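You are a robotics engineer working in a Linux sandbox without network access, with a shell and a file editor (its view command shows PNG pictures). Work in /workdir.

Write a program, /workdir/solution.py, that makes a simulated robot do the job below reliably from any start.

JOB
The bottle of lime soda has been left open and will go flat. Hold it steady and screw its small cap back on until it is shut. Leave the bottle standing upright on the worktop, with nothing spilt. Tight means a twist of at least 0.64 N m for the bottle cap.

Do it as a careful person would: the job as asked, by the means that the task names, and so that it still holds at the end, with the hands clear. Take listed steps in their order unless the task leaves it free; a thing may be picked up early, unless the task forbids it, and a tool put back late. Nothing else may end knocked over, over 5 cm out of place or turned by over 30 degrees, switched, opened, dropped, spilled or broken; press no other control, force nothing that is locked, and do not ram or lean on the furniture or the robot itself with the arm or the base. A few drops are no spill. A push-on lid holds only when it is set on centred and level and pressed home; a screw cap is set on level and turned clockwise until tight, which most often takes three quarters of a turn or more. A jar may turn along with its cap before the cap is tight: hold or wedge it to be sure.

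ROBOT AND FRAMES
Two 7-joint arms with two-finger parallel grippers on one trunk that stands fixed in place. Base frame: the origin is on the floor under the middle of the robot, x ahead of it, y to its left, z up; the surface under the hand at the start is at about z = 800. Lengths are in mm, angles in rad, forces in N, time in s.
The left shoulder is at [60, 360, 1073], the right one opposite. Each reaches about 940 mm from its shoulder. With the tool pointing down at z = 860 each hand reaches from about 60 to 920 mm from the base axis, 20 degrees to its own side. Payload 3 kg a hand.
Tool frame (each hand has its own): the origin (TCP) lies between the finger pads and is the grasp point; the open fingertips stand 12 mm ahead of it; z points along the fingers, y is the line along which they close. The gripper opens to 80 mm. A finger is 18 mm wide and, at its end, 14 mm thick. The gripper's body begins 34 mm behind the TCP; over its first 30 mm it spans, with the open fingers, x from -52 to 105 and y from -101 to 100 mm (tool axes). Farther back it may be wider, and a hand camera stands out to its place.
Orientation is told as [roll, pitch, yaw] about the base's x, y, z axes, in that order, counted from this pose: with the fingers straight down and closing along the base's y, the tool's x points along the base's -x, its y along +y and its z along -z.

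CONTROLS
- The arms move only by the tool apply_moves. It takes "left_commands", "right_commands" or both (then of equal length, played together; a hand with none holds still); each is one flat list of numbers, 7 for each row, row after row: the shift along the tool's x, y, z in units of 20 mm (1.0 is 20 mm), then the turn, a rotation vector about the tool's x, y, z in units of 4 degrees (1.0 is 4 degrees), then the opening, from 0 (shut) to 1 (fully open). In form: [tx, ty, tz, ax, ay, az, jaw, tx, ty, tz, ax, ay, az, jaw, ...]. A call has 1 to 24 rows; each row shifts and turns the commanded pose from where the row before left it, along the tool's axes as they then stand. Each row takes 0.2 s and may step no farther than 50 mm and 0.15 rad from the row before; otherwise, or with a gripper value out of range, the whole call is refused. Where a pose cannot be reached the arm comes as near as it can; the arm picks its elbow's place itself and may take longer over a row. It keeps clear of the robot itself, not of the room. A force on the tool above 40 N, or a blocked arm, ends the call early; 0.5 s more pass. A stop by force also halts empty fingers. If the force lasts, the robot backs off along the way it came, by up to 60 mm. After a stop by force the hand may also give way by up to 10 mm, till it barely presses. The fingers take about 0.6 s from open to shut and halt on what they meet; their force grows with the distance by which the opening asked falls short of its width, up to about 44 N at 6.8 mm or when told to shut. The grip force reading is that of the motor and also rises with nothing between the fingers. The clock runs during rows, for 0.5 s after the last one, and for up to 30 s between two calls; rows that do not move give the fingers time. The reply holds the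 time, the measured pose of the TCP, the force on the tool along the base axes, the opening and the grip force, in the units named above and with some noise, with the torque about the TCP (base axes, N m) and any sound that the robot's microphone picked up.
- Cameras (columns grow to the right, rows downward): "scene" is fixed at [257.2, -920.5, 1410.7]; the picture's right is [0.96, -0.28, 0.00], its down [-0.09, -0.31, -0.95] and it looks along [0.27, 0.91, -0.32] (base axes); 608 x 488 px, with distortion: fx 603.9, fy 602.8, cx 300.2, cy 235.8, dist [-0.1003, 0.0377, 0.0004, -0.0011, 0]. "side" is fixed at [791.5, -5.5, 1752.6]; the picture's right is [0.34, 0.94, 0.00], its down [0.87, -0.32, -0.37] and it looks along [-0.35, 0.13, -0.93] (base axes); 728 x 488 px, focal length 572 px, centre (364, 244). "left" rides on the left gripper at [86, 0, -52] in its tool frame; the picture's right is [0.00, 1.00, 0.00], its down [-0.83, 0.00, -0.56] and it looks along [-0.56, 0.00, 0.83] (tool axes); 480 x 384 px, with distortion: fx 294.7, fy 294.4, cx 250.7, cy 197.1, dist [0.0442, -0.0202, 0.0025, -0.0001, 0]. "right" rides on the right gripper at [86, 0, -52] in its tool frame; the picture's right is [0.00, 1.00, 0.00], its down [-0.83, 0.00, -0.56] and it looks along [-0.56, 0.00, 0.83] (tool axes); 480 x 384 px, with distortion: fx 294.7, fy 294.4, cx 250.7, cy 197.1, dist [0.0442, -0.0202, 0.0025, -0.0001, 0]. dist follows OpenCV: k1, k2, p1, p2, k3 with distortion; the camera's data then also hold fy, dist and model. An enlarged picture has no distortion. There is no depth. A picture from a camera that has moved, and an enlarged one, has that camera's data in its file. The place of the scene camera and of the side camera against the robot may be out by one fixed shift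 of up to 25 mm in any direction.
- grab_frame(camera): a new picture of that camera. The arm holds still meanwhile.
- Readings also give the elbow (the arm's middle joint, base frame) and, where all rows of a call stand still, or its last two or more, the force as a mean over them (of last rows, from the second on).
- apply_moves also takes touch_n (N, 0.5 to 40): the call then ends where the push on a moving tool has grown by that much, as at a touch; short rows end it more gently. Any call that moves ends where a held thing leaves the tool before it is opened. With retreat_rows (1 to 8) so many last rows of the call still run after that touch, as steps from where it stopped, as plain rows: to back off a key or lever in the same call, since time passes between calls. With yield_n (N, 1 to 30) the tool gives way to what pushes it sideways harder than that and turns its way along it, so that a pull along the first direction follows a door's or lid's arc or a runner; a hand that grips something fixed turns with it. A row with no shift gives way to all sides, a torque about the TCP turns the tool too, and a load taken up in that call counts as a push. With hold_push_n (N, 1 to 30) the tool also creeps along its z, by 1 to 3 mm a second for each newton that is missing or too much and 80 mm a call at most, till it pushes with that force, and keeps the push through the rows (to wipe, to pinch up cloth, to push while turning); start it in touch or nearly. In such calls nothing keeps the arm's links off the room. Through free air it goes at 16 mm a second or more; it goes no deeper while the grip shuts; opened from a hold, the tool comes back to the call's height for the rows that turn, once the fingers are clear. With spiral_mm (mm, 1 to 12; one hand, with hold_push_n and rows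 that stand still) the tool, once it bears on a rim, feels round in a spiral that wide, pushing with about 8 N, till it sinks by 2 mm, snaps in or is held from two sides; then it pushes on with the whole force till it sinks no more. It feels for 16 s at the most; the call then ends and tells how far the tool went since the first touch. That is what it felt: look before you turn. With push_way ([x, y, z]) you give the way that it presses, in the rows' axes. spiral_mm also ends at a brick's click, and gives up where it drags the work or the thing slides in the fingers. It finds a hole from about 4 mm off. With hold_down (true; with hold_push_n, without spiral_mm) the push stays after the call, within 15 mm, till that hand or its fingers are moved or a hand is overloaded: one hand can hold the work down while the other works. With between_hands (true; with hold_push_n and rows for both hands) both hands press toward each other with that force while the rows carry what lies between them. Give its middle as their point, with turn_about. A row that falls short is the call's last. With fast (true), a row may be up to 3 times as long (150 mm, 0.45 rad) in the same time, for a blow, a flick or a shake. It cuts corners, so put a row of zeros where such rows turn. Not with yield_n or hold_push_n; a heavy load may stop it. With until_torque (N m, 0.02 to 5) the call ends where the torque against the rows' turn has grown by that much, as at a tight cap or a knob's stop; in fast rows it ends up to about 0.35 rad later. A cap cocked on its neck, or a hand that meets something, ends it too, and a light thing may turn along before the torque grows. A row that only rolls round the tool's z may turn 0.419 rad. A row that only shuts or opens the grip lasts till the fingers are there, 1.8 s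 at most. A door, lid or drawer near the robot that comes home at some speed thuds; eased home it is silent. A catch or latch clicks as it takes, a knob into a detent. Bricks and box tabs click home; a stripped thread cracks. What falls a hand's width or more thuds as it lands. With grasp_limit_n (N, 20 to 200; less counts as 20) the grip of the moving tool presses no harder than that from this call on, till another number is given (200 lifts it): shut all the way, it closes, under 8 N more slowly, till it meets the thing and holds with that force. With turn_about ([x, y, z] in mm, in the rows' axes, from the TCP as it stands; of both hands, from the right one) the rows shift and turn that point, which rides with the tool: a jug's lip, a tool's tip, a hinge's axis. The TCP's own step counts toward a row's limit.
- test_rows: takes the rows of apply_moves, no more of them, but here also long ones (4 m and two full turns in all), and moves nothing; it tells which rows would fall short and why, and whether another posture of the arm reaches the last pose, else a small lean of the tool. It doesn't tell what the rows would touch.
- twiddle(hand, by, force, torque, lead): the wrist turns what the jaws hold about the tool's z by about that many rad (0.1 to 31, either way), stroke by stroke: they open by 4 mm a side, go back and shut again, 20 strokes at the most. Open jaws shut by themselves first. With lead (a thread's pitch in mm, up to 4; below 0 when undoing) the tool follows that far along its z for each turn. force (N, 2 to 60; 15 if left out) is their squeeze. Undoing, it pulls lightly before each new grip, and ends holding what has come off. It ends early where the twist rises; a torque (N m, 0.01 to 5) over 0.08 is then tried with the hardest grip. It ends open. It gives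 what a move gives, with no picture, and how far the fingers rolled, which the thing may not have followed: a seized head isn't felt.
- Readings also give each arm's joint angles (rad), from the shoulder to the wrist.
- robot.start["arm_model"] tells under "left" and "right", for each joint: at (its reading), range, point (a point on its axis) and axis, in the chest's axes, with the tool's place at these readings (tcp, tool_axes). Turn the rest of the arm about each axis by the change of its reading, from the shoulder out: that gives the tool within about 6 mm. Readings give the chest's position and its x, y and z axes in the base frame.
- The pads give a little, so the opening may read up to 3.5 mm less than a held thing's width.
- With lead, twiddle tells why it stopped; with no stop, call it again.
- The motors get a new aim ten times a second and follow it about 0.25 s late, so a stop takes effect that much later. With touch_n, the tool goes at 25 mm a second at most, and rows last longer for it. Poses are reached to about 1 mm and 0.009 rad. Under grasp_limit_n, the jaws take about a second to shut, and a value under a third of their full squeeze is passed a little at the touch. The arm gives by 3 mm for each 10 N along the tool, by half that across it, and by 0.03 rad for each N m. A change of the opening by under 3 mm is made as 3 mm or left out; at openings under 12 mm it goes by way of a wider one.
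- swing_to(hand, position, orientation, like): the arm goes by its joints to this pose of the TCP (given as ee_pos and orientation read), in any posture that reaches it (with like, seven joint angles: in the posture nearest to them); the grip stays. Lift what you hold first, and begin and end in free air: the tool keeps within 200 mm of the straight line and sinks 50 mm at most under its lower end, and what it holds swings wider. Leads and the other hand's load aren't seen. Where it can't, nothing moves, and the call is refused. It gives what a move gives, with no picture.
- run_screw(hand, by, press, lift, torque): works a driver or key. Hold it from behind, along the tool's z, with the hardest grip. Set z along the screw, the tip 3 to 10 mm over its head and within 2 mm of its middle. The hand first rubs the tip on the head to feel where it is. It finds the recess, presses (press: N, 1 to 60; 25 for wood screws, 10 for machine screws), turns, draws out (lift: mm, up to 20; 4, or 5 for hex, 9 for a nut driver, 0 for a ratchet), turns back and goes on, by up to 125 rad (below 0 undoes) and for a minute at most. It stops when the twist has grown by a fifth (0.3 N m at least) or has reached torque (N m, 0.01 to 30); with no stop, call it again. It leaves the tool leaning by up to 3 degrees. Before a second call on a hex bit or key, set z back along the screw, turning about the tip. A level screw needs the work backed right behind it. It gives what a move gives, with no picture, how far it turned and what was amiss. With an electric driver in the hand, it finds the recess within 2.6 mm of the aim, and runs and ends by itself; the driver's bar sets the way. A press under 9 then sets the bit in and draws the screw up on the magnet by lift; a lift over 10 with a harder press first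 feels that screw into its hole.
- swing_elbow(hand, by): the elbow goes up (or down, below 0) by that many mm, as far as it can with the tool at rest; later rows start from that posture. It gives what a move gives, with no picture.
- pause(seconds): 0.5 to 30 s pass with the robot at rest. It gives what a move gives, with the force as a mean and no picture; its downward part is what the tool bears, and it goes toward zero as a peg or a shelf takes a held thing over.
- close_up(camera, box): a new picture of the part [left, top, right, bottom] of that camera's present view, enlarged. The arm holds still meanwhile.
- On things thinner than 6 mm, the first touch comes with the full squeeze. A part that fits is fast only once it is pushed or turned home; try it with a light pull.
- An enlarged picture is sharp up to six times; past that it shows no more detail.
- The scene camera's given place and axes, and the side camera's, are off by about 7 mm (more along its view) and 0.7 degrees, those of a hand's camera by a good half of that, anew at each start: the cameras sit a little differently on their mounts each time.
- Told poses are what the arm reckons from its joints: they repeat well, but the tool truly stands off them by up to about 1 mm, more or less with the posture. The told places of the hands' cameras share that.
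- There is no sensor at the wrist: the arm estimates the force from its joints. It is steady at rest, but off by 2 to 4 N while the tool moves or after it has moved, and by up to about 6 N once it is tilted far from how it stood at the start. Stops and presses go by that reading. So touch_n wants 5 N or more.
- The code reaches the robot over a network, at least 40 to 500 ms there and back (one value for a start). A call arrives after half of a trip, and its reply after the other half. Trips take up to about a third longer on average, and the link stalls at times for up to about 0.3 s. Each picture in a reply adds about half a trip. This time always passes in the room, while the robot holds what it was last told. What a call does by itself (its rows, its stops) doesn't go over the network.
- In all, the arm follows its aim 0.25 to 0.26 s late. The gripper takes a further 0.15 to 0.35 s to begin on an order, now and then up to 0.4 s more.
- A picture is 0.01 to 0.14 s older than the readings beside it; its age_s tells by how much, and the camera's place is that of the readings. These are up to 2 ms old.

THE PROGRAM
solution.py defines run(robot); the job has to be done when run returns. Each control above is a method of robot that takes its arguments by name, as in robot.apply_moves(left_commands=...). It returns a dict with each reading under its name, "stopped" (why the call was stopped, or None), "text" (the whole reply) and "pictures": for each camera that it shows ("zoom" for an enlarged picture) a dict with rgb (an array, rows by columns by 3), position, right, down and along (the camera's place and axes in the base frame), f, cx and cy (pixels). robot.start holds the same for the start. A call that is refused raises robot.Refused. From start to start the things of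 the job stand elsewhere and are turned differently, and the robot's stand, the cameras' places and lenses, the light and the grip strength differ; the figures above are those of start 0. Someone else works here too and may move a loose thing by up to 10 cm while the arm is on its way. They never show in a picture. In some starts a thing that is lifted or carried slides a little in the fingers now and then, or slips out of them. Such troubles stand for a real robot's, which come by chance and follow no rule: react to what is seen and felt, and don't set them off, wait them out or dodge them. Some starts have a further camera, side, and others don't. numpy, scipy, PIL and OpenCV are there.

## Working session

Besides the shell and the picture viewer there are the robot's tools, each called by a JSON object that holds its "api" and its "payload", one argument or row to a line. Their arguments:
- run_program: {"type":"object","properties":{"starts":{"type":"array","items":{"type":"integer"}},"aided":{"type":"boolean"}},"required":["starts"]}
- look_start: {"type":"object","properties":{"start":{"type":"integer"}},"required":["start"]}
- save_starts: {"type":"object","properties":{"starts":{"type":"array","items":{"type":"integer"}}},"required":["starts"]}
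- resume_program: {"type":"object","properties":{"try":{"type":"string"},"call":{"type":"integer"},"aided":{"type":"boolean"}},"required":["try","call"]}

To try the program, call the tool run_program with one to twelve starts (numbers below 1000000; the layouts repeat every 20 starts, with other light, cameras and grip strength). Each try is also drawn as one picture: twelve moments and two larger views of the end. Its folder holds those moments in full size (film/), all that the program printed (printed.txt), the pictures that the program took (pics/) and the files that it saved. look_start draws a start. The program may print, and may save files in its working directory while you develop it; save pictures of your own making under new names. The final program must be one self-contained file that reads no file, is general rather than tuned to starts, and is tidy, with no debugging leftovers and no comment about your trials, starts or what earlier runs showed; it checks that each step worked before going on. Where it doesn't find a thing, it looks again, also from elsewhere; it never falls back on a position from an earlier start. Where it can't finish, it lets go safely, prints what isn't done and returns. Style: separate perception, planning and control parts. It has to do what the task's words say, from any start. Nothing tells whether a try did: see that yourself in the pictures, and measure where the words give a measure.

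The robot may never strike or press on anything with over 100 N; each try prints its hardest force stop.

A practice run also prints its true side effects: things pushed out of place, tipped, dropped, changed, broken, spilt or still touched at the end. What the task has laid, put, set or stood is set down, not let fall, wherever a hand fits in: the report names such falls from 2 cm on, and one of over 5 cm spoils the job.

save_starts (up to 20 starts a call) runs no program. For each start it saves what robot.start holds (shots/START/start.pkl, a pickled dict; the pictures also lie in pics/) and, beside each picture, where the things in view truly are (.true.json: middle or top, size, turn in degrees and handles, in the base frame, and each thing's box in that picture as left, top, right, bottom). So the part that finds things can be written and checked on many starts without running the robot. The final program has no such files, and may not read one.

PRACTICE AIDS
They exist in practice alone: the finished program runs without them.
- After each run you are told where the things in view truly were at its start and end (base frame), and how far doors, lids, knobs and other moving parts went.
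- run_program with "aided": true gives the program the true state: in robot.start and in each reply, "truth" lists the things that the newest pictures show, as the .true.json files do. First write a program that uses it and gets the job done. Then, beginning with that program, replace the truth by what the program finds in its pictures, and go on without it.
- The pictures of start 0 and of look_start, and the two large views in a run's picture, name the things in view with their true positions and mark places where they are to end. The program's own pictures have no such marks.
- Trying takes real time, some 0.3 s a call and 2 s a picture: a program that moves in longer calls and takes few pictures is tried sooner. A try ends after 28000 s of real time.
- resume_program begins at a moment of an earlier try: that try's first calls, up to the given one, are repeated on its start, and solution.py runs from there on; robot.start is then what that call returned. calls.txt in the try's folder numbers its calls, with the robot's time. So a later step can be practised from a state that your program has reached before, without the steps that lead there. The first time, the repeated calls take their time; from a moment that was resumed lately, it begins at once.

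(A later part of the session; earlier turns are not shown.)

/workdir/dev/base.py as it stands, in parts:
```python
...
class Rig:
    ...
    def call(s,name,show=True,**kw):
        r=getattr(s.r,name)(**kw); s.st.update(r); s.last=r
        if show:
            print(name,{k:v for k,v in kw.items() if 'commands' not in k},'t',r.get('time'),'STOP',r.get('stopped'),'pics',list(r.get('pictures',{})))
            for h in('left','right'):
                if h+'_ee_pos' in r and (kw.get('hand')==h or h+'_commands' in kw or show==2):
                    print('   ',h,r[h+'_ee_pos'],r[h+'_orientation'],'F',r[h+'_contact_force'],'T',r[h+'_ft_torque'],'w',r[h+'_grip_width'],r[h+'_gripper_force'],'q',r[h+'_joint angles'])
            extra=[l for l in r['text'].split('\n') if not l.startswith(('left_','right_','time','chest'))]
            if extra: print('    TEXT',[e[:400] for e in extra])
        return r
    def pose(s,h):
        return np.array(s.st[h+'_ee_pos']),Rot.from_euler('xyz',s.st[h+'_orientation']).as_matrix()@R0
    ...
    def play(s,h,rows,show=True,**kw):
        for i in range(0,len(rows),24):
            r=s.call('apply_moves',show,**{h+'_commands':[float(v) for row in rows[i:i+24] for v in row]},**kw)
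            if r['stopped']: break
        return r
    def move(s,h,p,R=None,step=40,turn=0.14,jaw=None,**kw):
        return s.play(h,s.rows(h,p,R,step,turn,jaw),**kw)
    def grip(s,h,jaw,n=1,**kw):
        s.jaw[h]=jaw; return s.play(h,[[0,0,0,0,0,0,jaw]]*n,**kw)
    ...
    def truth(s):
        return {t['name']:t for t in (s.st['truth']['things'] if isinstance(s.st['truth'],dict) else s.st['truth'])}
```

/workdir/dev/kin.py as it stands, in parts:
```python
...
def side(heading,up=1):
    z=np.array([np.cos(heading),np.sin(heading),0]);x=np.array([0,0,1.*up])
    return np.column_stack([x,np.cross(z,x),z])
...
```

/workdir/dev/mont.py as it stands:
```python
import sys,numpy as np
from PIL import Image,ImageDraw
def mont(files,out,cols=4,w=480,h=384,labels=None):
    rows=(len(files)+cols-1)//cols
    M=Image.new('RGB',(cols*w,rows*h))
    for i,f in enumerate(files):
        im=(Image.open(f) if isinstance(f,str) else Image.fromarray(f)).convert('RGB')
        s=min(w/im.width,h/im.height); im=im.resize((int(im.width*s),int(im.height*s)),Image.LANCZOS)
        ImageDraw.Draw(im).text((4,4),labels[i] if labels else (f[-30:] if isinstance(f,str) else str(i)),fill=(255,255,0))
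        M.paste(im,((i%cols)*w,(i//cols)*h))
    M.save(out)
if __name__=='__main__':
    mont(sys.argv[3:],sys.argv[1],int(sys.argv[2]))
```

```bash
cd /workdir; ls runs/002_start15 runs/002_start15/pics; head -c 6000 runs/002_start15/printed.txt; cat runs/002_start15/calls.txt | cut -c1-120
```

```text
runs/002_start15:
calls.txt
film
film.png
pics
printed.txt
solution.py

runs/002_start15/pics:
000_left.json
000_left.png
000_right.json
000_right.png
000_scene.json
000_scene.png
004_left.json
004_left.png
006_zoom.json
006_zoom.png
011_scene.json
011_scene.png
023_zoom.json
023_zoom.png
[{'name': 'bottle of lime soda', 'centre': [550.0, 110.0, 907.0], 'size': [64.0, 64.0, 214.0], 'yaw': -171.0, 'tilt': 0, 'foot_top_z': [800.0, 1014.0]}, {'name': 'bottle cap', 'centre': [680.0, -80.0, 808.0], 'size': [31.0, 31.0, 16.0], 'yaw': 0.0, 'tilt': 0, 'foot_top_z': [800.0, 816.0]}, {'name': 'coaster', 'centre': [830.0, -80.0, 803.0], 'size': [100.0, 100.0, 6.0], 'yaw': 10.0, 'tilt': 0, 'foot_top_z': [800.0, 806.0]}]
['Refused', 'start']
None
apply_moves {} t 1.6 STOP None pics []
    left [349.6, 350.2, 1199.5] [-0.002, -0.003, 0.0] F [1.0, 0.6, -0.4] T [-0.04, 0.11, 0.02] w 80.0 0.1 q [0.054, -0.864, -0.014, 2.478, -0.009, 1.522, 0.045]
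    TEXT ["left joints allow a turn about the tool's z of: [4.887, -3.316]"]
dict_keys(['stopped', 'text', 'time', 'left_ee_pos', 'left_orientation', 'left_contact_force', 'left_ft_torque', 'left_grip_width', 'left_gripper_force', 'left_joint angles', 'left_elbow', 'right_ee_pos', 'right_orientation', 'right_contact_force', 'right_ft_torque', 'right_grip_width', 'right_gripper_force', 'right_joint angles', 'right_elbow', "left joints allow a turn about the tool's z of", 'chest position', 'chest axes', 'truth', 'pictures'])
swing_to {'hand': 'left', 'position': [440.7261063532883, 240.22755533022627, 1100.0], 'orientation': [-2.2689280275926285, 1.5707963267948966, 0.0]} t 5.7 STOP None pics []
    left [440.2, 240.1, 1099.5] [1.545, 1.567, -2.466] F [1.3, -1.0, 2.0] T [0.27, 0.22, -0.1] w 80.0 0.0 q [1.239, -1.381, -1.196, 2.765, 2.417, 0.047, -0.424]
grab_frame {'camera': 'left'} t None STOP None pics ['left']
    TEXT ['taken']
apply_moves {} t 7.6 STOP None pics []
    left [454.7, 225.0, 890.3] [-2.795, 1.569, -0.529] F [1.8, -2.1, 3.1] T [0.3, 0.34, 0.05] w 80.0 0.0 q [1.452, -1.433, -1.918, 2.71, 1.845, 0.312, -0.515]
    TEXT ["left joints allow a turn about the tool's z of: [3.491, -2.793]"]
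close_up {'camera': 'left', 'box': [130, 0, 370, 192]} t None STOP None pics ['zoom']
    TEXT ['2.01 times; it has an f, cx and cy of its own']
apply_moves {} t 8.9 STOP None pics []
    left [505.1, 163.0, 890.3] [-0.273, 1.571, 1.999] F [0.7, -1.1, -0.1] T [-0.01, 0.28, 0.0] w 80.0 0.1 q [1.765, -1.422, -1.913, 2.527, 2.124, 0.421, -0.703]
    TEXT ["left joints allow a turn about the tool's z of: [3.491, -3.142]"]
apply_moves {} t 10.5 STOP None pics []
    left [547.9, 113.4, 889.4] [-0.421, 1.571, 1.848] F [0.6, -1.9, 2.1] T [0.1, 0.4, -0.03] w 80.0 0.0 q [1.986, -1.429, -1.906, 2.367, 2.246, 0.471, -0.761]
    TEXT ["left joints allow a turn about the tool's z of: [3.491, -3.142]"]
apply_moves {'grasp_limit_n': 25} t 13.9 STOP None pics []
    left [547.6, 113.1, 889.4] [1.213, 1.571, -2.803] F [1.7, -1.5, 2.4] T [0.13, 0.45, -0.08] w 59.1 20.1 q [1.988, -1.429, -1.908, 2.367, 2.248, 0.471, -0.759]
    TEXT ["left joints allow a turn about the tool's z of: [3.491, -3.142]"]
grab_frame {'camera': 'scene'} t None STOP None pics ['scene']
    TEXT ['taken']
apply_moves {} t 16.2 STOP None pics []
    right [679.9, -79.6, 900.4] [-0.002, 0.0, -0.002] F [-0.3, 0.6, 1.6] T [-0.07, -0.07, -0.03] w 80.0 0.1 q [0.311, 0.595, 0.133, 1.672, -0.098, 0.88, 0.485]
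    TEXT ["right joints allow a turn about the tool's z of: [2.094, -4.538]"]
apply_moves {} t 17.2 STOP None pics []
    right [680.5, -79.3, 850.1] [0.0, 0.0, -0.002] F [-0.7, 1.0, 2.2] T [-0.28, -0.17, 0.11] w 80.0 0.1 q [0.318, 0.679, 0.124, 1.674, -0.108, 0.794, 0.49]
    TEXT ["right joints allow a turn about the tool's z of: [2.094, -4.538]"]
apply_moves {'touch_n': 7} t 19.9 STOP stopped in row 10 (right hand): the force on the tool changed by as much as was asked; the commanded pose now lies on the row's line, as far along as the tool got pics []
    right [680.2, -80.6, 812.1] [0.0, 0.0, -0.002] F [-1.3, 1.1, 2.1] T [-0.14, -0.13, 0.17] w 80.0 0.1 q [0.323, 0.747, 0.113, 1.667, -0.115, 0.735, 0.494]
    TEXT ["right joints allow a turn about the tool's z of: [2.094, -4.538]", "stopped in row 10 (right hand): the force on the tool changed by as much as was asked; the commanded pose now lies on the row's line, as far along as the tool got"]
pause {'seconds': 0.5} t 21.0 STOP None pics []
    left [547.6, 113.2, 889.4] [1.065, 1.571, -2.951] F [0.8, -1.8, 2.2] T [0.18, 0.41, 0.08] w 59.1 20.8 q [1.988, -1.428, -1.908, 2.367, 2.246, 0.471, -0.759]
    right [680.3, -80.5, 812.1] [0.0, 0.0, -0.002] F [-0.8, 1.6, 1.2] T [-0.17, -0.12, 0.16] w 80.0 0.1 q [0.323, 0.747, 0.113, 1.667, -0.115, 0.735, 0.494]
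apply_moves {} t 21.8 STOP None pics []
    right [680.7, -80.3, 814.5] [0.0, 0.0, 0.007] F [-0.4, 1.1, -0.5] T [-0.11, -0.13, 0.1] w 80.0 0.0 q [0.321, 0.744, 0.115, 1.667, -0.117, 0.738, 0.485]
    TEXT ["right joints allow a turn about the tool's z of: [2.094, -4.538]"]
apply_moves {} t 23.8 STOP None pics []
    right [680.7, -80.3, 814.4] [0.0, 0.0, 0.007] F [-0.6, 0.8, -0.3] T [-0.08, -0.14, 0.09] w 29.9 61.7 q [0.321, 0.744, 0.115, 1.667, -0.117, 0.738, 0.485]
    TEXT ["right joints allow a turn about the tool's z of: [2.094, -4.538]"]
apply_moves {} t 25.8 STOP None pics []
    right [679.2, -81.8, 1059.7] [0.0, -0.002, -0.002] F [-0.4, 1.4, 0.3] T [-0.17, -0.12, -0.01] w 29.9 62.0 q [0.304, 0.417, 0.145, 1.529, -0.063, 1.197, 0.461]
    TEXT ["right joints allow a turn about the tool's z of: [1.745, -4.363]"]
apply_moves {} t 27.6 STOP None pics []
    right [550.6, 110.5, 1060.8] [0.005, 0.0, 0.003] F [0.8, 0.4, 0.7] T [-0.06, 0.03, 0.15] w 29.9 62.1 q [0.564, 0.426, 0.246, 1.522, -0.105, 1.203, 0.822]
    TEXT ["right joints allow a turn about the tool's z of: [1.222, -4.712]"]
apply_moves {} t 28.4 STOP None pics []
    right [549.6, 109.7, 1032.4] [-0.005, 0.0, -0.005] F [-0.4, -1.1, 0.3] T [0.14, -0.04, 0.16] w 29.9 62.0 q [0.567, 0.445, 0.239, 1.564, -0.117, 1.148, 0.836]
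    TEXT ["right joints allow a turn about the tool's z of: [1.222, -4.887]"]
close_up {'camera': 'right', 'box': [170, 220, 330, 380]} t None STOP None pics ['zoom']
    TEXT ['2.45 times; it has an f, cx and c1 1.6 s apply_moves
2 5.7 s swing_to
3 5.8 s grab_frame
4 7.6 s apply_moves
5 7.7 s close_up
6 8.9 s apply_moves
7 10.5 s apply_moves
8 13.9 s apply_moves
9 14.0 s grab_frame
10 16.2 s apply_moves
11 17.2 s apply_moves
12 19.9 s apply_moves
13 21.0 s pause
14 21.8 s apply_moves
15 23.8 s apply_moves
16 25.8 s apply_moves
17 27.6 s apply_moves
18 28.4 s apply_moves
19 28.4 s close_up
```

View /workdir/runs/002_start15/film.png

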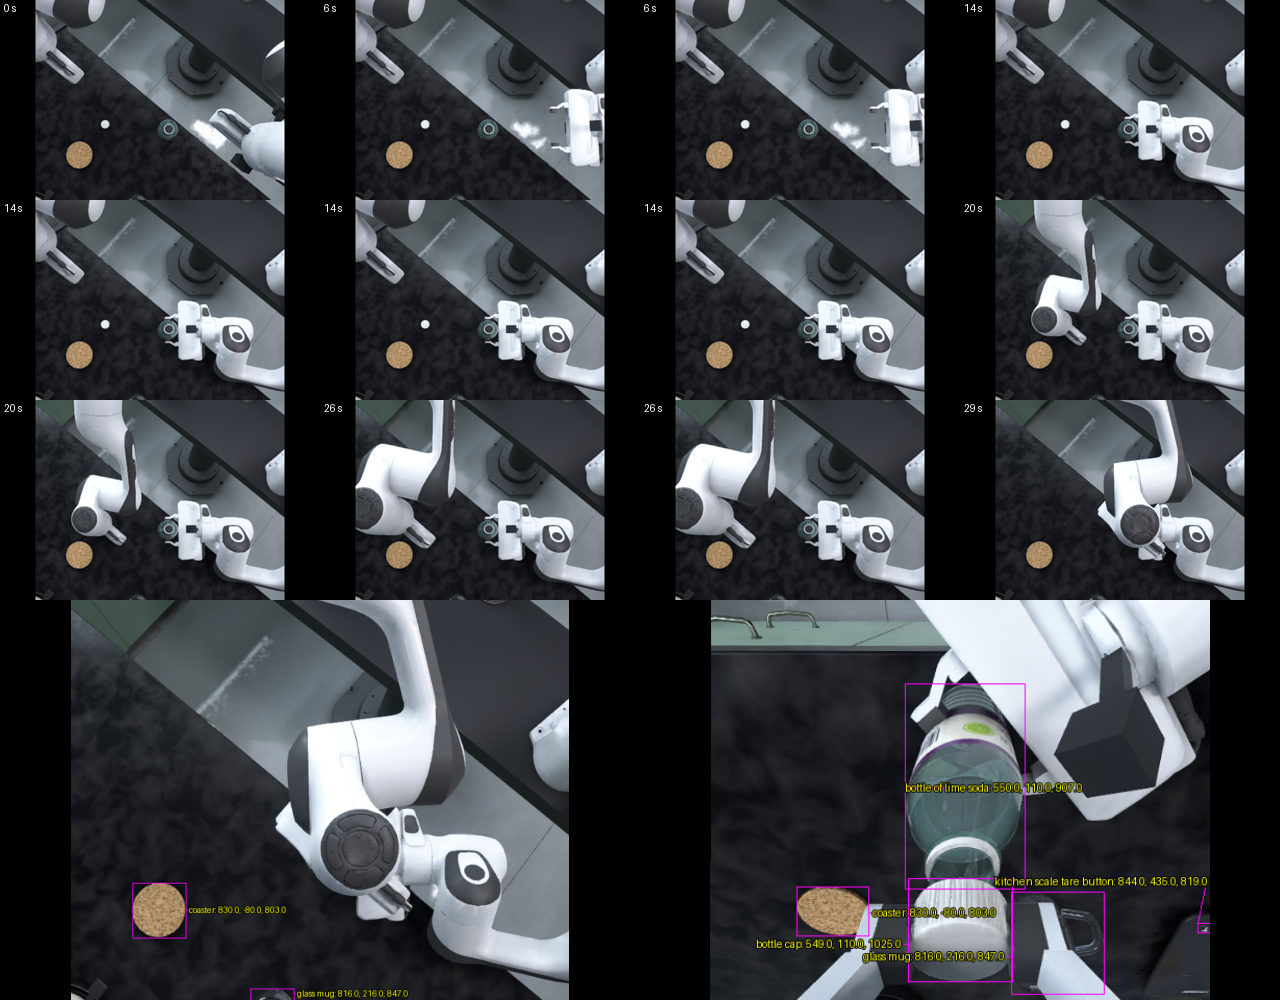

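```bash
cd /workdir; P=runs/002_start15/pics; python3 dev/mont.py dev/v.png 3 $P/004_left.png $P/006_zoom.png $P/023_zoom.png; cat $P/006_zoom.json; echo; cat $P/023_zoom.json; python3 -c "
from PIL import Image;print(Image.open('$P/023_zoom.png').size,Image.open('$P/006_zoom.png').size)"
```

```text
{"position": [420.2, 264.3, 976.3], "right": [-0.7673, -0.6414, -0.001], "down": [-0.3589, 0.4306, -0.8281], "along": [0.5315, -0.6351, -0.5605], "f": 593.4, "cx": 241.3, "cy": 393.6, "age_s": 0.038}
{"position": [463.7, 110.4, 1082.4], "right": [0.0037, 1.0, -0.0057], "down": [0.8269, 0.0002, 0.5623], "along": [0.5623, -0.0068, -0.8269], "f": 720.8, "cx": 241.6, "cy": -55.9, "age_s": 0.029}(480, 384) (480, 384)
```

View /workdir/dev/v.png

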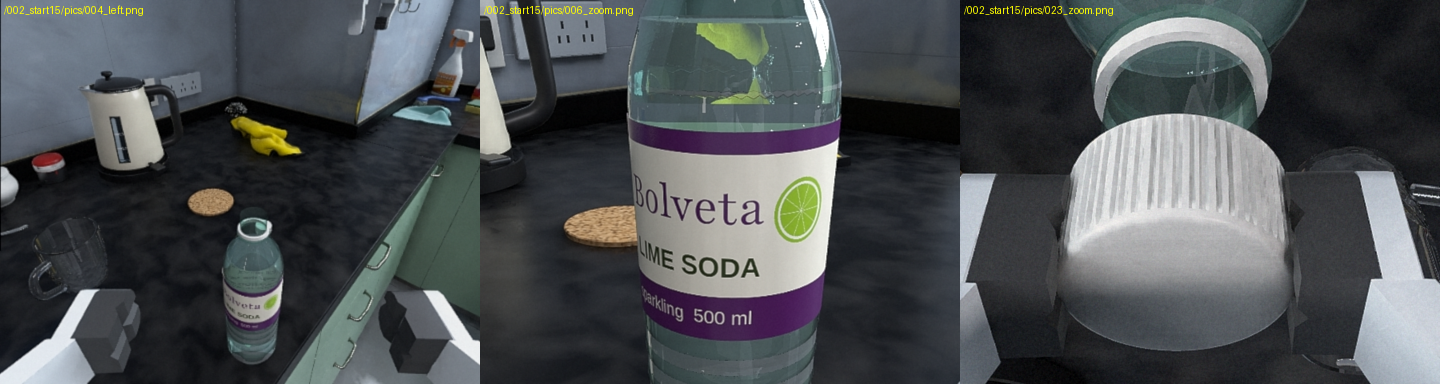

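```bash
cd /workdir; python3 - <<'E'
s=open('dev/base.py').read()
s=s.replace("if not l.startswith(('left_','right_','time','chest'))","if not l.startswith(('left_','right_','time','chest','left joints','right joints','stopped in'))")
s=s.replace("'q',r[h+'_joint angles'])","'q7',r[h+'_joint angles'][6])")
open('dev/base.py','w').write(s)
E
cat > dev/e2.py <<'E'
def run(robot):
    import warnings; warnings.simplefilter('ignore')
    g=Rig(robot); g.jaw={'left':0.0,'right':0.0}
    def cap():
        g.call('grab_frame',False,camera='right'); T=g.truth(); print('      truth',[(k,v['centre'],v['yaw'],v['tilt'],v['foot_top_z']) for k,v in T.items() if 'bottle' in k])
    g.call('pause',show=2,seconds=0.5)
    g.play('right',[[0,0,0.1,0,0,0,0]]*12,touch_n=6)
    g.call('pause',show=2,seconds=0.5); cap()
    g.call('close_up',camera='right',box=[170,220,330,380])
    g.play('right',[[0,0,0,0,0,0,0]]*5,hold_push_n=5); cap()
    g.play('right',[[0,0,0,0,0,-2,0]]*10,hold_push_n=5); cap()
    for i in range(4):
        r=g.play('right',[[0,0,0,0,0,2,0]]*4,hold_push_n=5,until_torque=0.5); cap()
    r=g.call('twiddle',show=2,hand='right',by=12,force=30,torque=0.8,lead=3); print(r.keys()); cap()
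    g.call('close_up',camera='right',box=[170,220,330,380])
E
cat dev/kin.py dev/base.py dev/e2.py > solution.py
```

```text
(no output)
```

{"api": "resume_program", "payload": {
  "try": "002_start15",
  "call": 18,
  "aided": true
}}

```text
start 15: the program ran to its end; ended at 105 s after 20 calls; force stops 0; side effects: soda bottle is still touched; picture: runs/003_start15/film.png
truly, at the start (base frame, mm): bottle of lime soda middle [550.0, 110.0, 907.0], turned -171.0 degrees; bottle cap middle [680.0, -80.0, 808.0], turned 0.0 degrees; coaster middle [830.0, -80.0, 803.0], turned 10.0 degrees
truly, at the end (base frame, mm): bottle of lime soda middle [545.0, 115.0, 907.0], turned -146.0 degrees; bottle cap middle [546.0, 115.0, 1010.0], turned 123.0 degrees; glass mug middle [816.0, 216.0, 847.0], turned 118.0 degrees; coaster middle [830.0, -80.0, 803.0], turned 10.0 degrees; kitchen scale tare button middle [844.0, 435.0, 819.0], slid to -0.0 (shut 0.0, open 2.0)
truly, parts that move: kitchen scale tare button slides from 0 (shut) to 2 (open) mm: -0 at the start, -0 to -0 on the way, -0 at the end; kettle switch turns from 0 (shut) to 14 (open) degrees: 0 at the start, 0 to 0 on the way, 0 at the end; top drawer slides from 0 (shut) to 360 (open) mm: 0 at the start, 0 to 0 on the way, 0 at the end; middle drawer slides from 0 (shut) to 360 (open) mm: 0 at the start, 0 to 0 on the way, 0 at the end
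8, 0.2] w 29.9 61.9 q7 0.024
      truth [('bottle of lime soda', [547.0, 114.0, 907.0], -146.0, 1, [800.0, 1015.0]), ('bottle cap', [548.0, 114.0, 1015.0], 0.0, 0, [1007.0, 1023.0])]
apply_moves {'hold_push_n': 5, 'until_torque': 0.5} t 41.5 STOP None pics []
    right [548.0, 112.5, 1020.7] [0.003, 0.009, 0.281] F [-5.8, 3.5, 5.1] T [0.06, 0.07, 0.1] w 29.9 61.8 q7 0.562
      truth [('bottle of lime soda', [547.0, 114.0, 907.0], -146.0, 1, [800.0, 1015.0]), ('bottle cap', [548.0, 114.0, 1015.0], -32.0, 1, [1007.0, 1023.0])]
apply_moves {'hold_push_n': 5, 'until_torque': 0.5} t 43.0 STOP None pics []
    right [547.8, 112.0, 1020.5] [0.002, 0.01, -0.278] F [-4.9, 5.3, 2.6] T [0.25, -0.02, 0.06] w 29.9 61.9 q7 1.094
      truth [('bottle of lime soda', [547.0, 113.0, 907.0], -146.0, 1, [800.0, 1015.0]), ('bottle cap', [548.0, 112.0, 1015.0], -65.0, 1, [1006.0, 1023.0])]
apply_moves {'hold_push_n': 5, 'until_torque': 0.5} t 44.5 STOP None pics []
    right [547.8, 112.3, 1019.9] [0.0, 0.009, -0.831] F [-4.6, 6.1, 3.1] T [0.17, 0.15, 0.21] w 29.9 61.8 q7 1.627
      truth [('bottle of lime soda', [547.0, 113.0, 907.0], -146.0, 1, [800.0, 1015.0]), ('bottle cap', [548.0, 112.0, 1014.0], -97.0, 1, [1006.0, 1023.0])]
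twiddle {'hand': 'right', 'by': 12, 'force': 30, 'torque': 0.8, 'lead': 3} t 104.2 STOP the twist at the wrist rose to the torque asked for pics []
    left [547.0, 113.0, 889.8] [-1.956, 1.564, 0.311] F [0.9, -1.5, 4.0] T [0.11, 0.02, 0.1] w 63.5 27.9 q7 -0.761
    right [546.9, 113.8, 1015.2] [-0.003, 0.003, 0.258] F [-0.1, 0.5, 0.9] T [-0.18, 0.0, 0.14] w 46.9 0.0 q7 0.585
    TEXT ['fingers rolled: 8.744', 'strokes: 6', 'stopped: the twist at the wrist rose to the torque asked for']
dict_keys(['stopped', 'text', 'time', 'left_ee_pos', 'left_orientation', 'left_contact_force', 'left_mean force', 'left_ft_torque', 'left_grip_width', 'left_gripper_force', 'left_joint angles', 'left_elbow', 'right_ee_pos', 'right_orientation', 'right_contact_force', 'right_mean force', 'right_ft_torque', 'right_grip_width', 'right_gripper_force', 'right_joint angles', 'right_elbow', 'chest position', 'chest axes', 'fingers rolled', 'strokes', 'truth', 'pictures'])
      truth [('bottle of lime soda', [545.0, 115.0, 907.0], -146.0, 0, [800.0, 1014.0]), ('bottle cap', [546.0, 115.0, 1010.0], 123.0, 0, [1002.0, 1018.0])]
close_up {'camera': 'right', 'box': [170, 220, 330, 380]} t None STOP None pics ['zoom']
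    TEXT ['2.45 times; it has an f, cx and cy of its own']
```

```bash
cd /workdir; head -c 2300 runs/003_start15/printed.txt; python3 dev/mont.py dev/v.png 2 runs/003_start15/pics/*zoom.png
```

```text
pause {'seconds': 0.5} t 29.4 STOP None pics []
    left [547.5, 113.1, 889.3] [0.883, 1.571, -3.133] F [1.6, -2.8, 1.5] T [0.13, 0.34, 0.05] w 59.1 20.6 q7 -0.759
    right [550.2, 109.6, 1032.1] [-0.005, 0.0, -0.005] F [-0.4, -0.7, -0.1] T [0.11, -0.05, 0.21] w 29.9 61.8 q7 0.838
apply_moves {'touch_n': 6} t 31.6 STOP stopped in row 8 (right hand): the force on the tool changed by as much as was asked; the commanded pose now lies on the row's line, as far along as the tool got pics []
    right [550.4, 109.6, 1021.5] [-0.003, -0.002, -0.005] F [0.9, -0.6, 1.1] T [0.2, 0.05, 0.18] w 29.9 62.1 q7 0.838
pause {'seconds': 0.5} t 32.7 STOP None pics []
    left [547.3, 112.7, 889.3] [0.016, 1.571, 2.283] F [1.3, -3.4, 1.7] T [0.15, 0.28, 0.1] w 59.1 20.3 q7 -0.761
    right [550.4, 109.7, 1021.5] [-0.003, -0.002, -0.005] F [0.9, -0.7, 0.8] T [0.18, 0.03, 0.18] w 29.9 62.2 q7 0.838
      truth [('bottle of lime soda', [550.0, 110.0, 907.0], -172.0, 0, [800.0, 1014.0]), ('bottle cap', [550.0, 110.0, 1015.0], -1.0, 0, [1007.0, 1023.0])]
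close_up {'camera': 'right', 'box': [170, 220, 330, 380]} t None STOP None pics ['zoom']
    TEXT ['2.45 times; it has an f, cx and cy of its own']
apply_moves {'hold_push_n': 5} t 34.6 STOP None pics []
    right [550.6, 109.8, 1021.4] [-0.003, -0.002, -0.005] F [0.2, -1.5, 4.7] T [0.15, 0.07, 0.18] w 29.9 62.1 q7 0.838
      truth [('bottle of lime soda', [550.0, 110.0, 907.0], -172.0, 0, [800.0, 1014.0]), ('bottle cap', [550.0, 110.0, 1015.0], -1.0, 0, [1007.0, 1023.0])]
apply_moves {'hold_push_n': 5} t 37.9 STOP None pics []
    right [548.3, 111.0, 1020.9] [0.005, 0.005, 1.377] F [-2.3, 3.2, 3.9] T [0.02, 0.23, -0.68] w 29.9 61.7 q7 -0.483
      truth [('bottle of lime soda', [547.0, 114.0, 907.0], -145.0, 0, [800.0, 1015.0]), ('bottle cap', [548.0, 114.0, 1015.0], 30.0, 0, [1007.0, 1023.0])]
apply_moves {'hold_push_n': 5, 'until_torque': 0.5} t 39.9 STOP None pics []
    right [547.8, 112.0, 1020.8] [0.005, 0.009, 0.843] F [-5.0, 1.1, 6.3] T [0.28, 0.18, 0.2] w 29.9 61.9 q7 0.024
      truth [('bottle of lime soda', [547.0, 114.0, 907.0], -146.0, 1, [800.0, 1015.0]), ('bottle cap', [548.0, 114.0, 1015.0], 0.0, 0, [1007.0, 1023.0])]
apply_moves {'hold_push_n': 5, 'until_torque': 0.5} t 41.5 STOP None pics []
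    right [548.0, 11
```

View /workdir/dev/v.png

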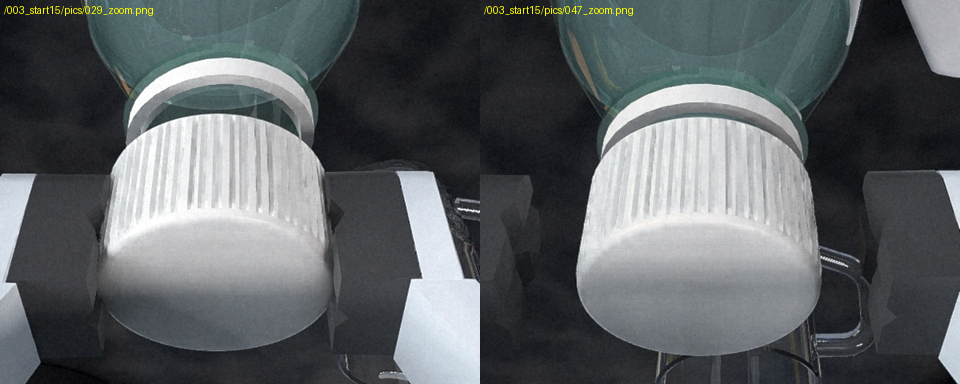

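```bash
cd /workdir; cat > dev/e3.py <<'E'
def run(robot):
    import warnings; warnings.simplefilter('ignore')
    g=Rig(robot); g.jaw={'left':0.0,'right':0.0}
    def show(tag):
        r=g.call('pause',False,seconds=0.5); g.call('grab_frame',False,camera='right'); T=g.truth(); b=T['bottle of lime soda']; c=T['bottle cap']
        print(tag,'yaw %.1f'%np.degrees(r['right_orientation'][2]),'TzR',r['right_ft_torque'][2],'TzL',r['left_ft_torque'][2],'FR',r['right_mean force'],'wL',r['left_grip_width'],r['left_gripper_force'],'b',b['centre'],b['yaw'],'c',c['centre'][2],c['yaw'])
    show('open')
    g.grip('right',0.0,show=False); show('shut')
    for i in range(14):
        g.play('right',[[0,0,0,0,0,0.75,0]],show=False); show(i)
    g.grip('right',0.6,show=False); show('open')
E
cat dev/kin.py dev/base.py dev/e3.py > solution.py; tail -5 runs/003_start15/calls.txt
```

```text
34 44.5 s apply_moves
35 44.6 s grab_frame
36 104.2 s twiddle
37 104.3 s grab_frame
38 104.5 s close_up
```

{"api": "resume_program", "payload": {
  "try": "003_start15",
  "call": 36,
  "aided": true
}}

```text
start 15: the program ran to its end; ended at 140 s after 50 calls; force stops 0; side effects: soda bottle is still touched; picture: runs/004_start15/film.png
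truly, at the start (base frame, mm): bottle of lime soda middle [550.0, 110.0, 907.0], turned -171.0 degrees; bottle cap middle [680.0, -80.0, 808.0], turned 0.0 degrees; coaster middle [830.0, -80.0, 803.0], turned 10.0 degrees
truly, at the end (base frame, mm): bottle of lime soda middle [548.0, 111.0, 907.0], turned -155.0 degrees; bottle cap middle [548.0, 110.0, 1010.0], turned 110.0 degrees; glass mug middle [816.0, 216.0, 847.0], turned 118.0 degrees; coaster middle [830.0, -80.0, 803.0], turned 10.0 degrees
truly, parts that move: kitchen scale tare button slides from 0 (shut) to 2 (open) mm: -0 at the start, -0 to -0 on the way, -0 at the end
open yaw 14.8 TzR 0.15 TzL 0.11 FR [-0.15, 0.5, 0.93] wL 63.5 28.5 b [545.0, 115.0, 907.0] -146.0 c 1010.0 123.0
shut yaw 14.7 TzR 0.13 TzL 0.11 FR [-0.23, 1.33, 1.12] wL 63.5 28.1 b [545.0, 115.0, 907.0] -146.0 c 1010.0 123.0
0 yaw 12.9 TzR 0.88 TzL -0.51 FR [-0.33, 0.64, 0.32] wL 63.5 29.0 b [545.0, 115.0, 907.0] -147.0 c 1010.0 121.0
1 yaw 10.6 TzR 1.13 TzL -0.87 FR [0.56, 0.66, 1.24] wL 63.5 28.1 b [545.0, 115.0, 907.0] -147.0 c 1010.0 120.0
2 yaw 7.4 TzR 1.09 TzL -0.9 FR [-0.25, 1.56, 1.81] wL 63.5 29.1 b [545.0, 115.0, 907.0] -147.0 c 1010.0 119.0
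3 yaw 4.0 TzR 0.94 TzL -0.75 FR [2.04, 1.82, 1.32] wL 63.7 28.6 b [545.0, 115.0, 907.0] -147.0 c 1010.0 120.0
4 yaw 0.9 TzR 0.89 TzL -0.68 FR [-0.01, 2.87, 0.79] wL 63.7 28.5 b [545.0, 115.0, 907.0] -147.0 c 1010.0 120.0
5 yaw -1.9 TzR 0.85 TzL -0.72 FR [1.6, -0.15, 0.73] wL 63.7 28.3 b [545.0, 115.0, 907.0] -147.0 c 1010.0 120.0
6 yaw -5.0 TzR 0.85 TzL -0.69 FR [4.45, 1.75, -0.7] wL 63.7 28.4 b [545.0, 115.0, 907.0] -147.0 c 1010.0 120.0
7 yaw -8.1 TzR 0.76 TzL -0.67 FR [1.53, 0.01, 1.08] wL 63.7 28.2 b [545.0, 115.0, 907.0] -147.0 c 1010.0 120.0
8 yaw -10.7 TzR 0.98 TzL -0.78 FR [0.21, 0.49, 1.84] wL 63.7 28.8 b [545.0, 115.0, 907.0] -147.0 c 1010.0 119.0
9 yaw -13.5 TzR 1.14 TzL -0.9 FR [0.43, 1.58, 1.32] wL 63.7 28.2 b [545.0, 115.0, 907.0] -148.0 c 1010.0 119.0
10 yaw -18.2 TzR 0.26 TzL 0.1 FR [4.56, -0.51, 1.38] wL 63.2 26.3 b [546.0, 113.0, 907.0] -152.0 c 1010.0 114.0
11 yaw -20.7 TzR 0.56 TzL -0.28 FR [4.76, -0.47, 1.38] wL 62.8 24.7 b [545.0, 112.0, 907.0] -154.0 c 1010.0 111.0
12 yaw -23.1 TzR 0.88 TzL -0.51 FR [5.21, -2.69, 0.08] wL 62.8 22.6 b [546.0, 112.0, 907.0] -156.0 c 1010.0 110.0
13 yaw -25.7 TzR 0.92 TzL -0.63 FR [4.15, -2.93, 1.16] wL 62.6 23.1 b [546.0, 112.0, 907.0] -156.0 c 1010.0 109.0
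open yaw -25.3 TzR 0.13 TzL 0.03 FR [-0.82, 1.37, 0.65] wL 57.3 21.8 b [548.0, 111.0, 907.0] -155.0 c 1010.0 110.0
```

```bash
cd /workdir; cat > dev/e4.py <<'E'
def run(robot):
    import warnings; warnings.simplefilter('ignore')
    g=Rig(robot); g.jaw={'left':0.0,'right':0.0}
    def show(tag):
        r=g.call('pause',False,seconds=0.5); g.call('grab_frame',False,camera='right'); T=g.truth(); b=T['bottle of lime soda']; c=T['bottle cap']
        print(tag,'yaw %.1f'%np.degrees(r['right_orientation'][2]),'TzR',r['right_ft_torque'][2],'TzL',r['left_ft_torque'][2],'FR',r['right_mean force'],'wL',r['left_grip_width'],r['left_gripper_force'],'b',b['centre'],b['yaw'],'c',c['centre'][2],'rel',(c['yaw']-b['yaw'])%360)
    g.grip('left',0.0,n=3,grasp_limit_n=40)
    r=g.call('twiddle',show=1,hand='right',by=7.3,force=30,torque=0.8,lead=3)
    show('open')
    g.grip('right',0.0,show=False); show('shut')
    for i in range(26):
        g.play('right',[[0,0,0.002,0,0,2 if i<5 else 0.75,0]],show=False); show(i)
    g.grip('right',0.6,show=False); show('open')
E
cat dev/kin.py dev/base.py dev/e4.py > solution.py
```

```text
(no output)
```

{"api": "resume_program", "payload": {
  "try": "003_start15",
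  "call": 34,
  "aided": true
}}

```text
start 15: the program ran to its end; ended at 146 s after 88 calls; force stops 0; side effects: soda bottle is still touched; picture: runs/005_start15/film.png
truly, at the start (base frame, mm): bottle of lime soda middle [550.0, 110.0, 907.0], turned -171.0 degrees; bottle cap middle [680.0, -80.0, 808.0], turned 0.0 degrees; coaster middle [830.0, -80.0, 803.0], turned 10.0 degrees
truly, at the end (base frame, mm): bottle of lime soda middle [546.0, 114.0, 907.0], turned -146.0 degrees; bottle cap middle [546.0, 114.0, 1010.0], turned 126.0 degrees; glass mug middle [816.0, 216.0, 847.0], turned 118.0 degrees; coaster middle [830.0, -80.0, 803.0], turned 10.0 degrees
truly, parts that move: kitchen scale tare button slides from 0 (shut) to 2 (open) mm: -0 at the start, -0 to -0 on the way, -0 at the end
4] wL 63.5 41.6 b [546.0, 114.0, 907.0] -146.0 c 1010.0 rel 305.0
6 yaw 27.6 TzR 0.04 TzL 0.1 FR [-0.22, 1.15, 0.44] wL 63.5 41.6 b [546.0, 114.0, 907.0] -146.0 c 1010.0 rel 302.0
7 yaw 24.8 TzR 0.19 TzL 0.07 FR [0.08, 1.1, 0.62] wL 63.5 41.9 b [546.0, 114.0, 907.0] -146.0 c 1010.0 rel 300.0
8 yaw 21.7 TzR 0.19 TzL -0.05 FR [1.76, 1.52, 0.01] wL 63.5 42.1 b [546.0, 114.0, 907.0] -146.0 c 1010.0 rel 296.0
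9 yaw 18.6 TzR 0.2 TzL 0.05 FR [-0.06, 1.28, 0.32] wL 63.5 41.4 b [546.0, 114.0, 907.0] -146.0 c 1010.0 rel 293.0
10 yaw 15.4 TzR 0.17 TzL -0.02 FR [-0.26, 3.47, 0.71] wL 63.5 41.9 b [546.0, 114.0, 907.0] -146.0 c 1010.0 rel 290.0
11 yaw 12.7 TzR 0.2 TzL -0.14 FR [0.76, 1.9, 2.04] wL 63.5 42.0 b [546.0, 114.0, 907.0] -146.0 c 1010.0 rel 287.0
12 yaw 10.0 TzR 0.37 TzL -0.25 FR [-0.04, 0.7, 0.89] wL 63.5 42.2 b [546.0, 114.0, 907.0] -146.0 c 1010.0 rel 284.0
13 yaw 7.3 TzR 0.35 TzL -0.31 FR [-0.41, 4.39, 0.36] wL 63.5 42.3 b [546.0, 114.0, 907.0] -146.0 c 1010.0 rel 282.0
14 yaw 4.4 TzR 0.51 TzL -0.37 FR [0.66, 1.56, 0.57] wL 63.5 41.8 b [546.0, 114.0, 907.0] -146.0 c 1010.0 rel 280.0
15 yaw 1.3 TzR 0.55 TzL -0.49 FR [1.04, 1.41, 0.9] wL 63.5 41.5 b [546.0, 114.0, 907.0] -147.0 c 1010.0 rel 278.0
16 yaw -1.7 TzR 0.48 TzL -0.45 FR [1.26, 3.15, 0.51] wL 63.5 41.5 b [546.0, 114.0, 907.0] -147.0 c 1010.0 rel 277.0
17 yaw -4.4 TzR 0.69 TzL -0.58 FR [0.15, 1.93, 1.39] wL 63.5 42.1 b [546.0, 114.0, 907.0] -147.0 c 1010.0 rel 275.0
18 yaw -7.0 TzR 0.84 TzL -0.71 FR [0.93, 1.23, 1.84] wL 63.5 41.6 b [546.0, 114.0, 907.0] -147.0 c 1010.0 rel 273.0
19 yaw -10.1 TzR 0.88 TzL -0.74 FR [-0.62, 0.84, 1.02] wL 63.5 41.9 b [546.0, 114.0, 907.0] -147.0 c 1010.0 rel 271.0
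20 yaw -13.0 TzR 0.95 TzL -0.75 FR [1.48, 1.88, 3.34] wL 63.5 41.8 b [546.0, 114.0, 907.0] -147.0 c 1010.0 rel 271.0
21 yaw -16.3 TzR 0.97 TzL -0.73 FR [0.19, 1.84, 3.17] wL 63.5 41.6 b [546.0, 114.0, 907.0] -147.0 c 1010.0 rel 271.0
22 yaw -19.2 TzR 0.72 TzL -0.49 FR [-0.08, 2.81, 3.8] wL 63.5 41.9 b [546.0, 114.0, 907.0] -147.0 c 1010.0 rel 271.0
23 yaw -22.2 TzR 0.75 TzL -0.48 FR [-0.13, 1.27, 0.53] wL 63.5 42.1 b [546.0, 114.0, 907.0] -147.0 c 1010.0 rel 271.0
24 yaw -25.6 TzR 0.6 TzL -0.3 FR [-0.55, 1.53, 0.91] wL 63.5 42.4 b [546.0, 114.0, 907.0] -147.0 c 1010.0 rel 271.0
25 yaw -28.4 TzR 0.75 TzL -0.44 FR [-0.6, 1.69, 0.03] wL 63.5 41.7 b [546.0, 114.0, 907.0] -147.0 c 1010.0 rel 271.0
open yaw -29.4 TzR 0.12 TzL 0.05 FR [-0.96, 0.1, 0.76] wL 63.7 36.7 b [546.0, 114.0, 907.0] -146.0 c 1010.0 rel 272.0
```

```bash
cd /workdir; cat > dev/e5.py <<'E'
def run(robot):
    import warnings; warnings.simplefilter('ignore')
    g=Rig(robot)
    def tr():
        g.call('grab_frame',False,camera='scene'); b=g.truth()['bottle of lime soda']; print('     truth',b['centre'],b['yaw'],b['tilt'],b['foot_top_z'])
    p,R=g.pose('left'); z=R[:,2]
    g.move('left',p+[0,0,48],R)
    g.grip('left',0.0,n=1,grasp_limit_n=35); tr()
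    p=g.pose('left')[0]
    g.move('left',p+[0,0,8],R,step=4); tr()
    g.move('left',p+[190,-50,8],R,step=12); tr()
    g.move('left',p+[190,-50,-6],R,step=2,touch_n=5); tr()
    g.grip('left',1.0); tr()
    p=g.pose('left')[0]
    g.move('left',p-z*55,R,step=20); tr()
    g.move('left',p-z*55+[0,0,-60],R,step=20)
    g.move('left',p-z*55+[0,0,-120],R,step=4,touch_n=7)
    g.call('grab_frame',False,camera='scene')
    g.move('left',p-z*55,R,step=20)
    g.call('close_up',camera='right',box=[0,200,240,384])
    g.call('close_up',camera='right',box=[40,270,170,374])
E
cat dev/kin.py dev/base.py dev/e5.py > solution.py
```

```text
(no output)
```

{"api": "resume_program", "payload": {
  "try": "002_start15",
  "call": 7,
  "aided": true
}}

```text
start 15: the program ran to its end; ended at 30 s after 19 calls; force stops 0; side effects: none; picture: runs/006_start15/film.png
truly, at the start (base frame, mm): bottle of lime soda middle [550.0, 110.0, 907.0], turned -171.0 degrees; bottle cap middle [680.0, -80.0, 808.0], turned 0.0 degrees; coaster middle [830.0, -80.0, 803.0], turned 10.0 degrees
truly, at the end (base frame, mm): bottle of lime soda middle [740.0, 60.0, 907.0], turned -172.0 degrees; glass mug middle [816.0, 216.0, 847.0], turned 118.0 degrees; bottle cap middle [680.0, -80.0, 808.0], turned 0.0 degrees; coaster middle [830.0, -80.0, 803.0], turned 10.0 degrees; kettle switch middle [998.0, -64.0, 838.0], turned to 0.0 degrees (shut 0.0, open 14.0); kitchen scale tare button middle [844.0, 435.0, 819.0], slid to -0.0 (shut 0.0, open 2.0); teaspoon middle [1050.0, 280.0, 807.0], turned 84.0 degrees; kettle middle [1093.0, -92.0, 914.0], turned -120.0 degrees
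truly, parts that move: kitchen scale tare button slides from 0 (shut) to 2 (open) mm: -0 at the start, -0 to -0 on the way, -0 at the end; kettle switch turns from 0 (shut) to 14 (open) degrees: 0 at the start, 0 to 0 on the way, 0 at the end; top drawer slides from 0 (shut) to 360 (open) mm: 0 at the start, 0 to 0 on the way, 0 at the end

    left [547.7, 112.8, 937.8] [0.08, 1.569, 2.347] F [1.2, -2.3, -0.2] T [0.05, 0.13, -0.14] w 80.0 0.1 q7 -0.771
apply_moves {'grasp_limit_n': 35} t 13.7 STOP None pics []
    left [547.6, 112.6, 937.8] [1.45, 1.571, -2.565] F [-0.1, -1.2, 3.7] T [0.03, 0.26, -0.11] w 58.0 30.8 q7 -0.77
     truth [550.0, 110.0, 907.0] -171.0 0 [800.0, 1014.0]
apply_moves {} t 14.8 STOP None pics []
    left [547.8, 113.1, 944.6] [0.513, 1.571, 2.78] F [1.1, -2.9, -5.6] T [0.02, 0.09, -0.01] w 58.0 30.7 q7 -0.768
     truth [550.0, 111.0, 914.0] -171.0 0 [807.0, 1021.0]
apply_moves {} t 18.9 STOP None pics []
    left [737.5, 63.4, 946.5] [-1.356, 1.565, 0.918] F [0.5, -2.4, -4.0] T [0.13, 0.23, 0.09] w 58.0 31.0 q7 -0.45
     truth [740.0, 61.0, 916.0] -171.0 0 [808.0, 1023.0]
apply_moves {'touch_n': 5} t 21.2 STOP stopped in row 8 (left hand): the force on the tool changed by as much as was asked; the commanded pose now lies on the row's line, as far along as the tool got pics []
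    left [737.4, 61.5, 938.1] [-1.007, 1.571, 1.257] F [1.1, -2.9, -2.7] T [0.1, 0.24, 0.2] w 58.0 30.8 q7 -0.421
     truth [740.0, 59.0, 907.0] -172.0 0 [800.0, 1014.0]
apply_moves {} t 22.6 STOP None pics []
    left [737.4, 61.5, 938.3] [-1.075, 1.57, 1.189] F [0.5, -2.2, 1.3] T [0.14, 0.28, 0.15] w 79.8 0.1 q7 -0.421
     truth [740.0, 60.0, 907.0] -172.0 0 [800.0, 1014.0]
apply_moves {} t 23.9 STOP None pics []
    left [701.9, 104.1, 938.3] [-0.864, 1.571, 1.403] F [0.9, -2.2, 2.0] T [0.12, 0.24, 0.0] w 79.8 0.1 q7 -0.459
     truth [740.0, 60.0, 907.0] -172.0 0 [800.0, 1014.0]
apply_moves {} t 25.4 STOP None pics []
    left [702.3, 104.1, 878.0] [1.726, 1.567, -2.284] F [1.2, -1.3, 3.1] T [0.3, 0.42, 0.07] w 79.8 0.2 q7 -0.351
apply_moves {'touch_n': 7} t 27.8 STOP stopped in row 9 (left hand): the force on the tool changed by as much as was asked; the commanded pose now lies on the row's line, as far along as the tool got pics []
    left [701.7, 103.7, 852.5] [0.768, 1.566, 3.042] F [1.6, -2.9, 2.7] T [0.26, 0.32, 0.06] w 79.8 0.1 q7 -0.346
apply_moves {} t 29.6 STOP None pics []
    left [702.3, 103.4, 938.9] [-1.953, 1.567, 0.312] F [1.4, -2.1, 1.8] T [0.28, 0.18, -0.06] w 79.8 0.0 q7 -0.353
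close_up {'camera': 'right', 'box': [0, 200, 240, 384]} t None STOP None pics ['zoom']
    TEXT ['2.05 times; it has an f, cx and cy of its own']
close_up {'camera': 'right', 'box': [40, 270, 170, 374]} t None STOP None pics ['zoom']
    TEXT ['3.75 times; it has an f, cx and cy of its own']
```

```bash
cd /workdir; ls runs/006_start15/pics | tail -8; python3 dev/mont.py dev/v.png 3 $(ls runs/006_start15/pics/*scene.png | tail -1) runs/006_start15/pics/*zoom.png
```

```text
023_scene.json
023_scene.png
026_scene.json
026_scene.png
028_zoom.json
028_zoom.png
029_zoom.json
029_zoom.png
```

View /workdir/dev/v.png

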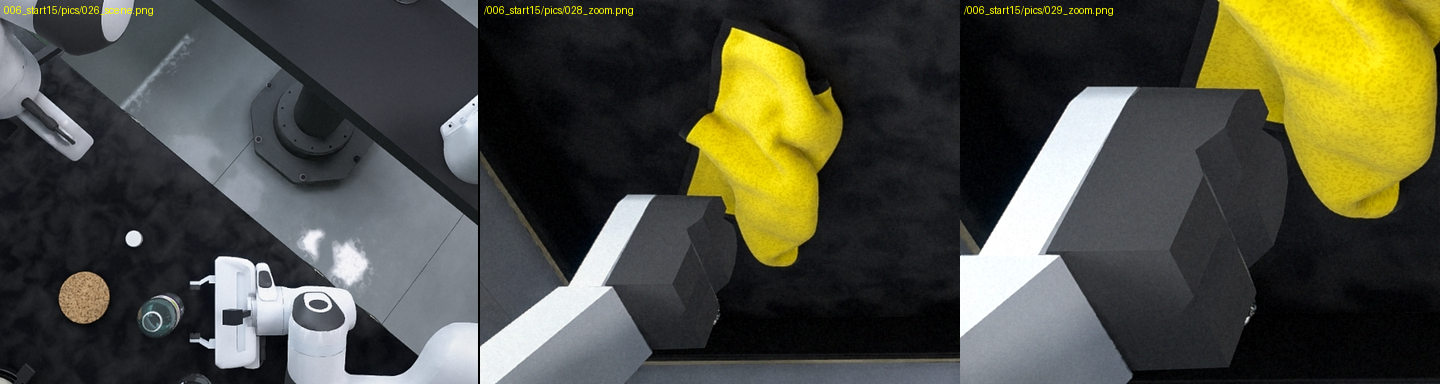

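```bash
cd /workdir; cat > dev/e6.py <<'E'
def run(robot):
    import warnings; warnings.simplefilter('ignore')
    g=Rig(robot)
    p,R=g.pose('left')
    R=side(np.radians(-90))
    g.move('left',[400,260,900],R,show=False)
    for x in (400,420,440,460,480):
        g.move('left',[x,260,870],R,show=False)
        g.move('left',[x,260,820],R,step=5,touch_n=6,show=False); print(x,g.pose('left')[0],g.last['stopped'] is not None, g.st['left_elbow'])
        g.move('left',[x,260,870],R,show=False)
E
cat dev/kin.py dev/base.py dev/e6.py > solution.py
```

```text
(no output)
```

{"api": "resume_program", "payload": {
  "try": "002_start15",
  "call": 4,
  "aided": true
}}

```text
start 15: the program ran to its end; ended at 32 s after 16 calls; force stops 0; side effects: none; picture: runs/007_start15/film.png
truly, at the start (base frame, mm): bottle of lime soda middle [550.0, 110.0, 907.0], turned -171.0 degrees; bottle cap middle [680.0, -80.0, 808.0], turned 0.0 degrees; coaster middle [830.0, -80.0, 803.0], turned 10.0 degrees
truly, at the end (base frame, mm): bottle of lime soda middle [550.0, 110.0, 907.0], turned -171.0 degrees; glass mug middle [816.0, 216.0, 847.0], turned 118.0 degrees; bottle cap middle [680.0, -80.0, 808.0], turned 0.0 degrees; kitchen scale tare button middle [844.0, 435.0, 819.0], slid to -0.0 (shut 0.0, open 2.0); coaster middle [830.0, -80.0, 803.0], turned 10.0 degrees
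truly, parts that move: kitchen scale tare button slides from 0 (shut) to 2 (open) mm: -0 at the start, -0 to -0 on the way, -0 at the end; right crockery cupboard door turns from 0 (shut) to 100 (open) degrees: 0 at the start, 0 to 0 on the way, 0 at the end
400 [400.  259.9 820.7] False [159.1, 651.1, 1181.9]
420 [419.8 260.9 819.5] False [168.0, 651.2, 1174.9]
440 [439.8 259.7 820.3] False [178.9, 649.0, 1169.9]
460 [459.4 259.4 826.9] True [187.1, 645.0, 1168.1]
480 [479.5 260.2 840.1] True [191.2, 643.0, 1171.1]
```

```bash
cd /workdir; cat > dev/t2.py <<'E'
import pickle,sys,cv2,numpy as np;sys.path.insert(0,'dev')
from mont import mont
out=[];lab=[]
for i,c in[(0,'left'),(5,'left'),(6,'left'),(12,'left'),(18,'left'),(2,'right'),(4,'right'),(8,'right'),(15,'right')]:
    rgb=pickle.load(open(f'shots/{i}/start.pkl','rb'))['pictures'][c]['rgb']
    g=rgb.astype(np.float32).mean(2)
    base=np.median(g[100:280,100:380])
    L=np.log(g+0.5*base+5)
    d=cv2.GaussianBlur(L,(0,0),0.9)-cv2.GaussianBlur(L,(0,0),1.8)
    e=np.sqrt(cv2.GaussianBlur(d*d,(0,0),3))
    n=np.median(e[100:280,100:380])
    v=np.clip(e/n*50,0,255).astype(np.uint8)
    im=cv2.applyColorMap(v,cv2.COLORMAP_JET)[:,:,::-1].copy()
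    out.append(im);lab.append(f'{i} {base:.0f} {n:.4f}')
mont(out,'dev/v.png',3,labels=lab)
E
python3 dev/t2.py
```

```text
(no output)
```

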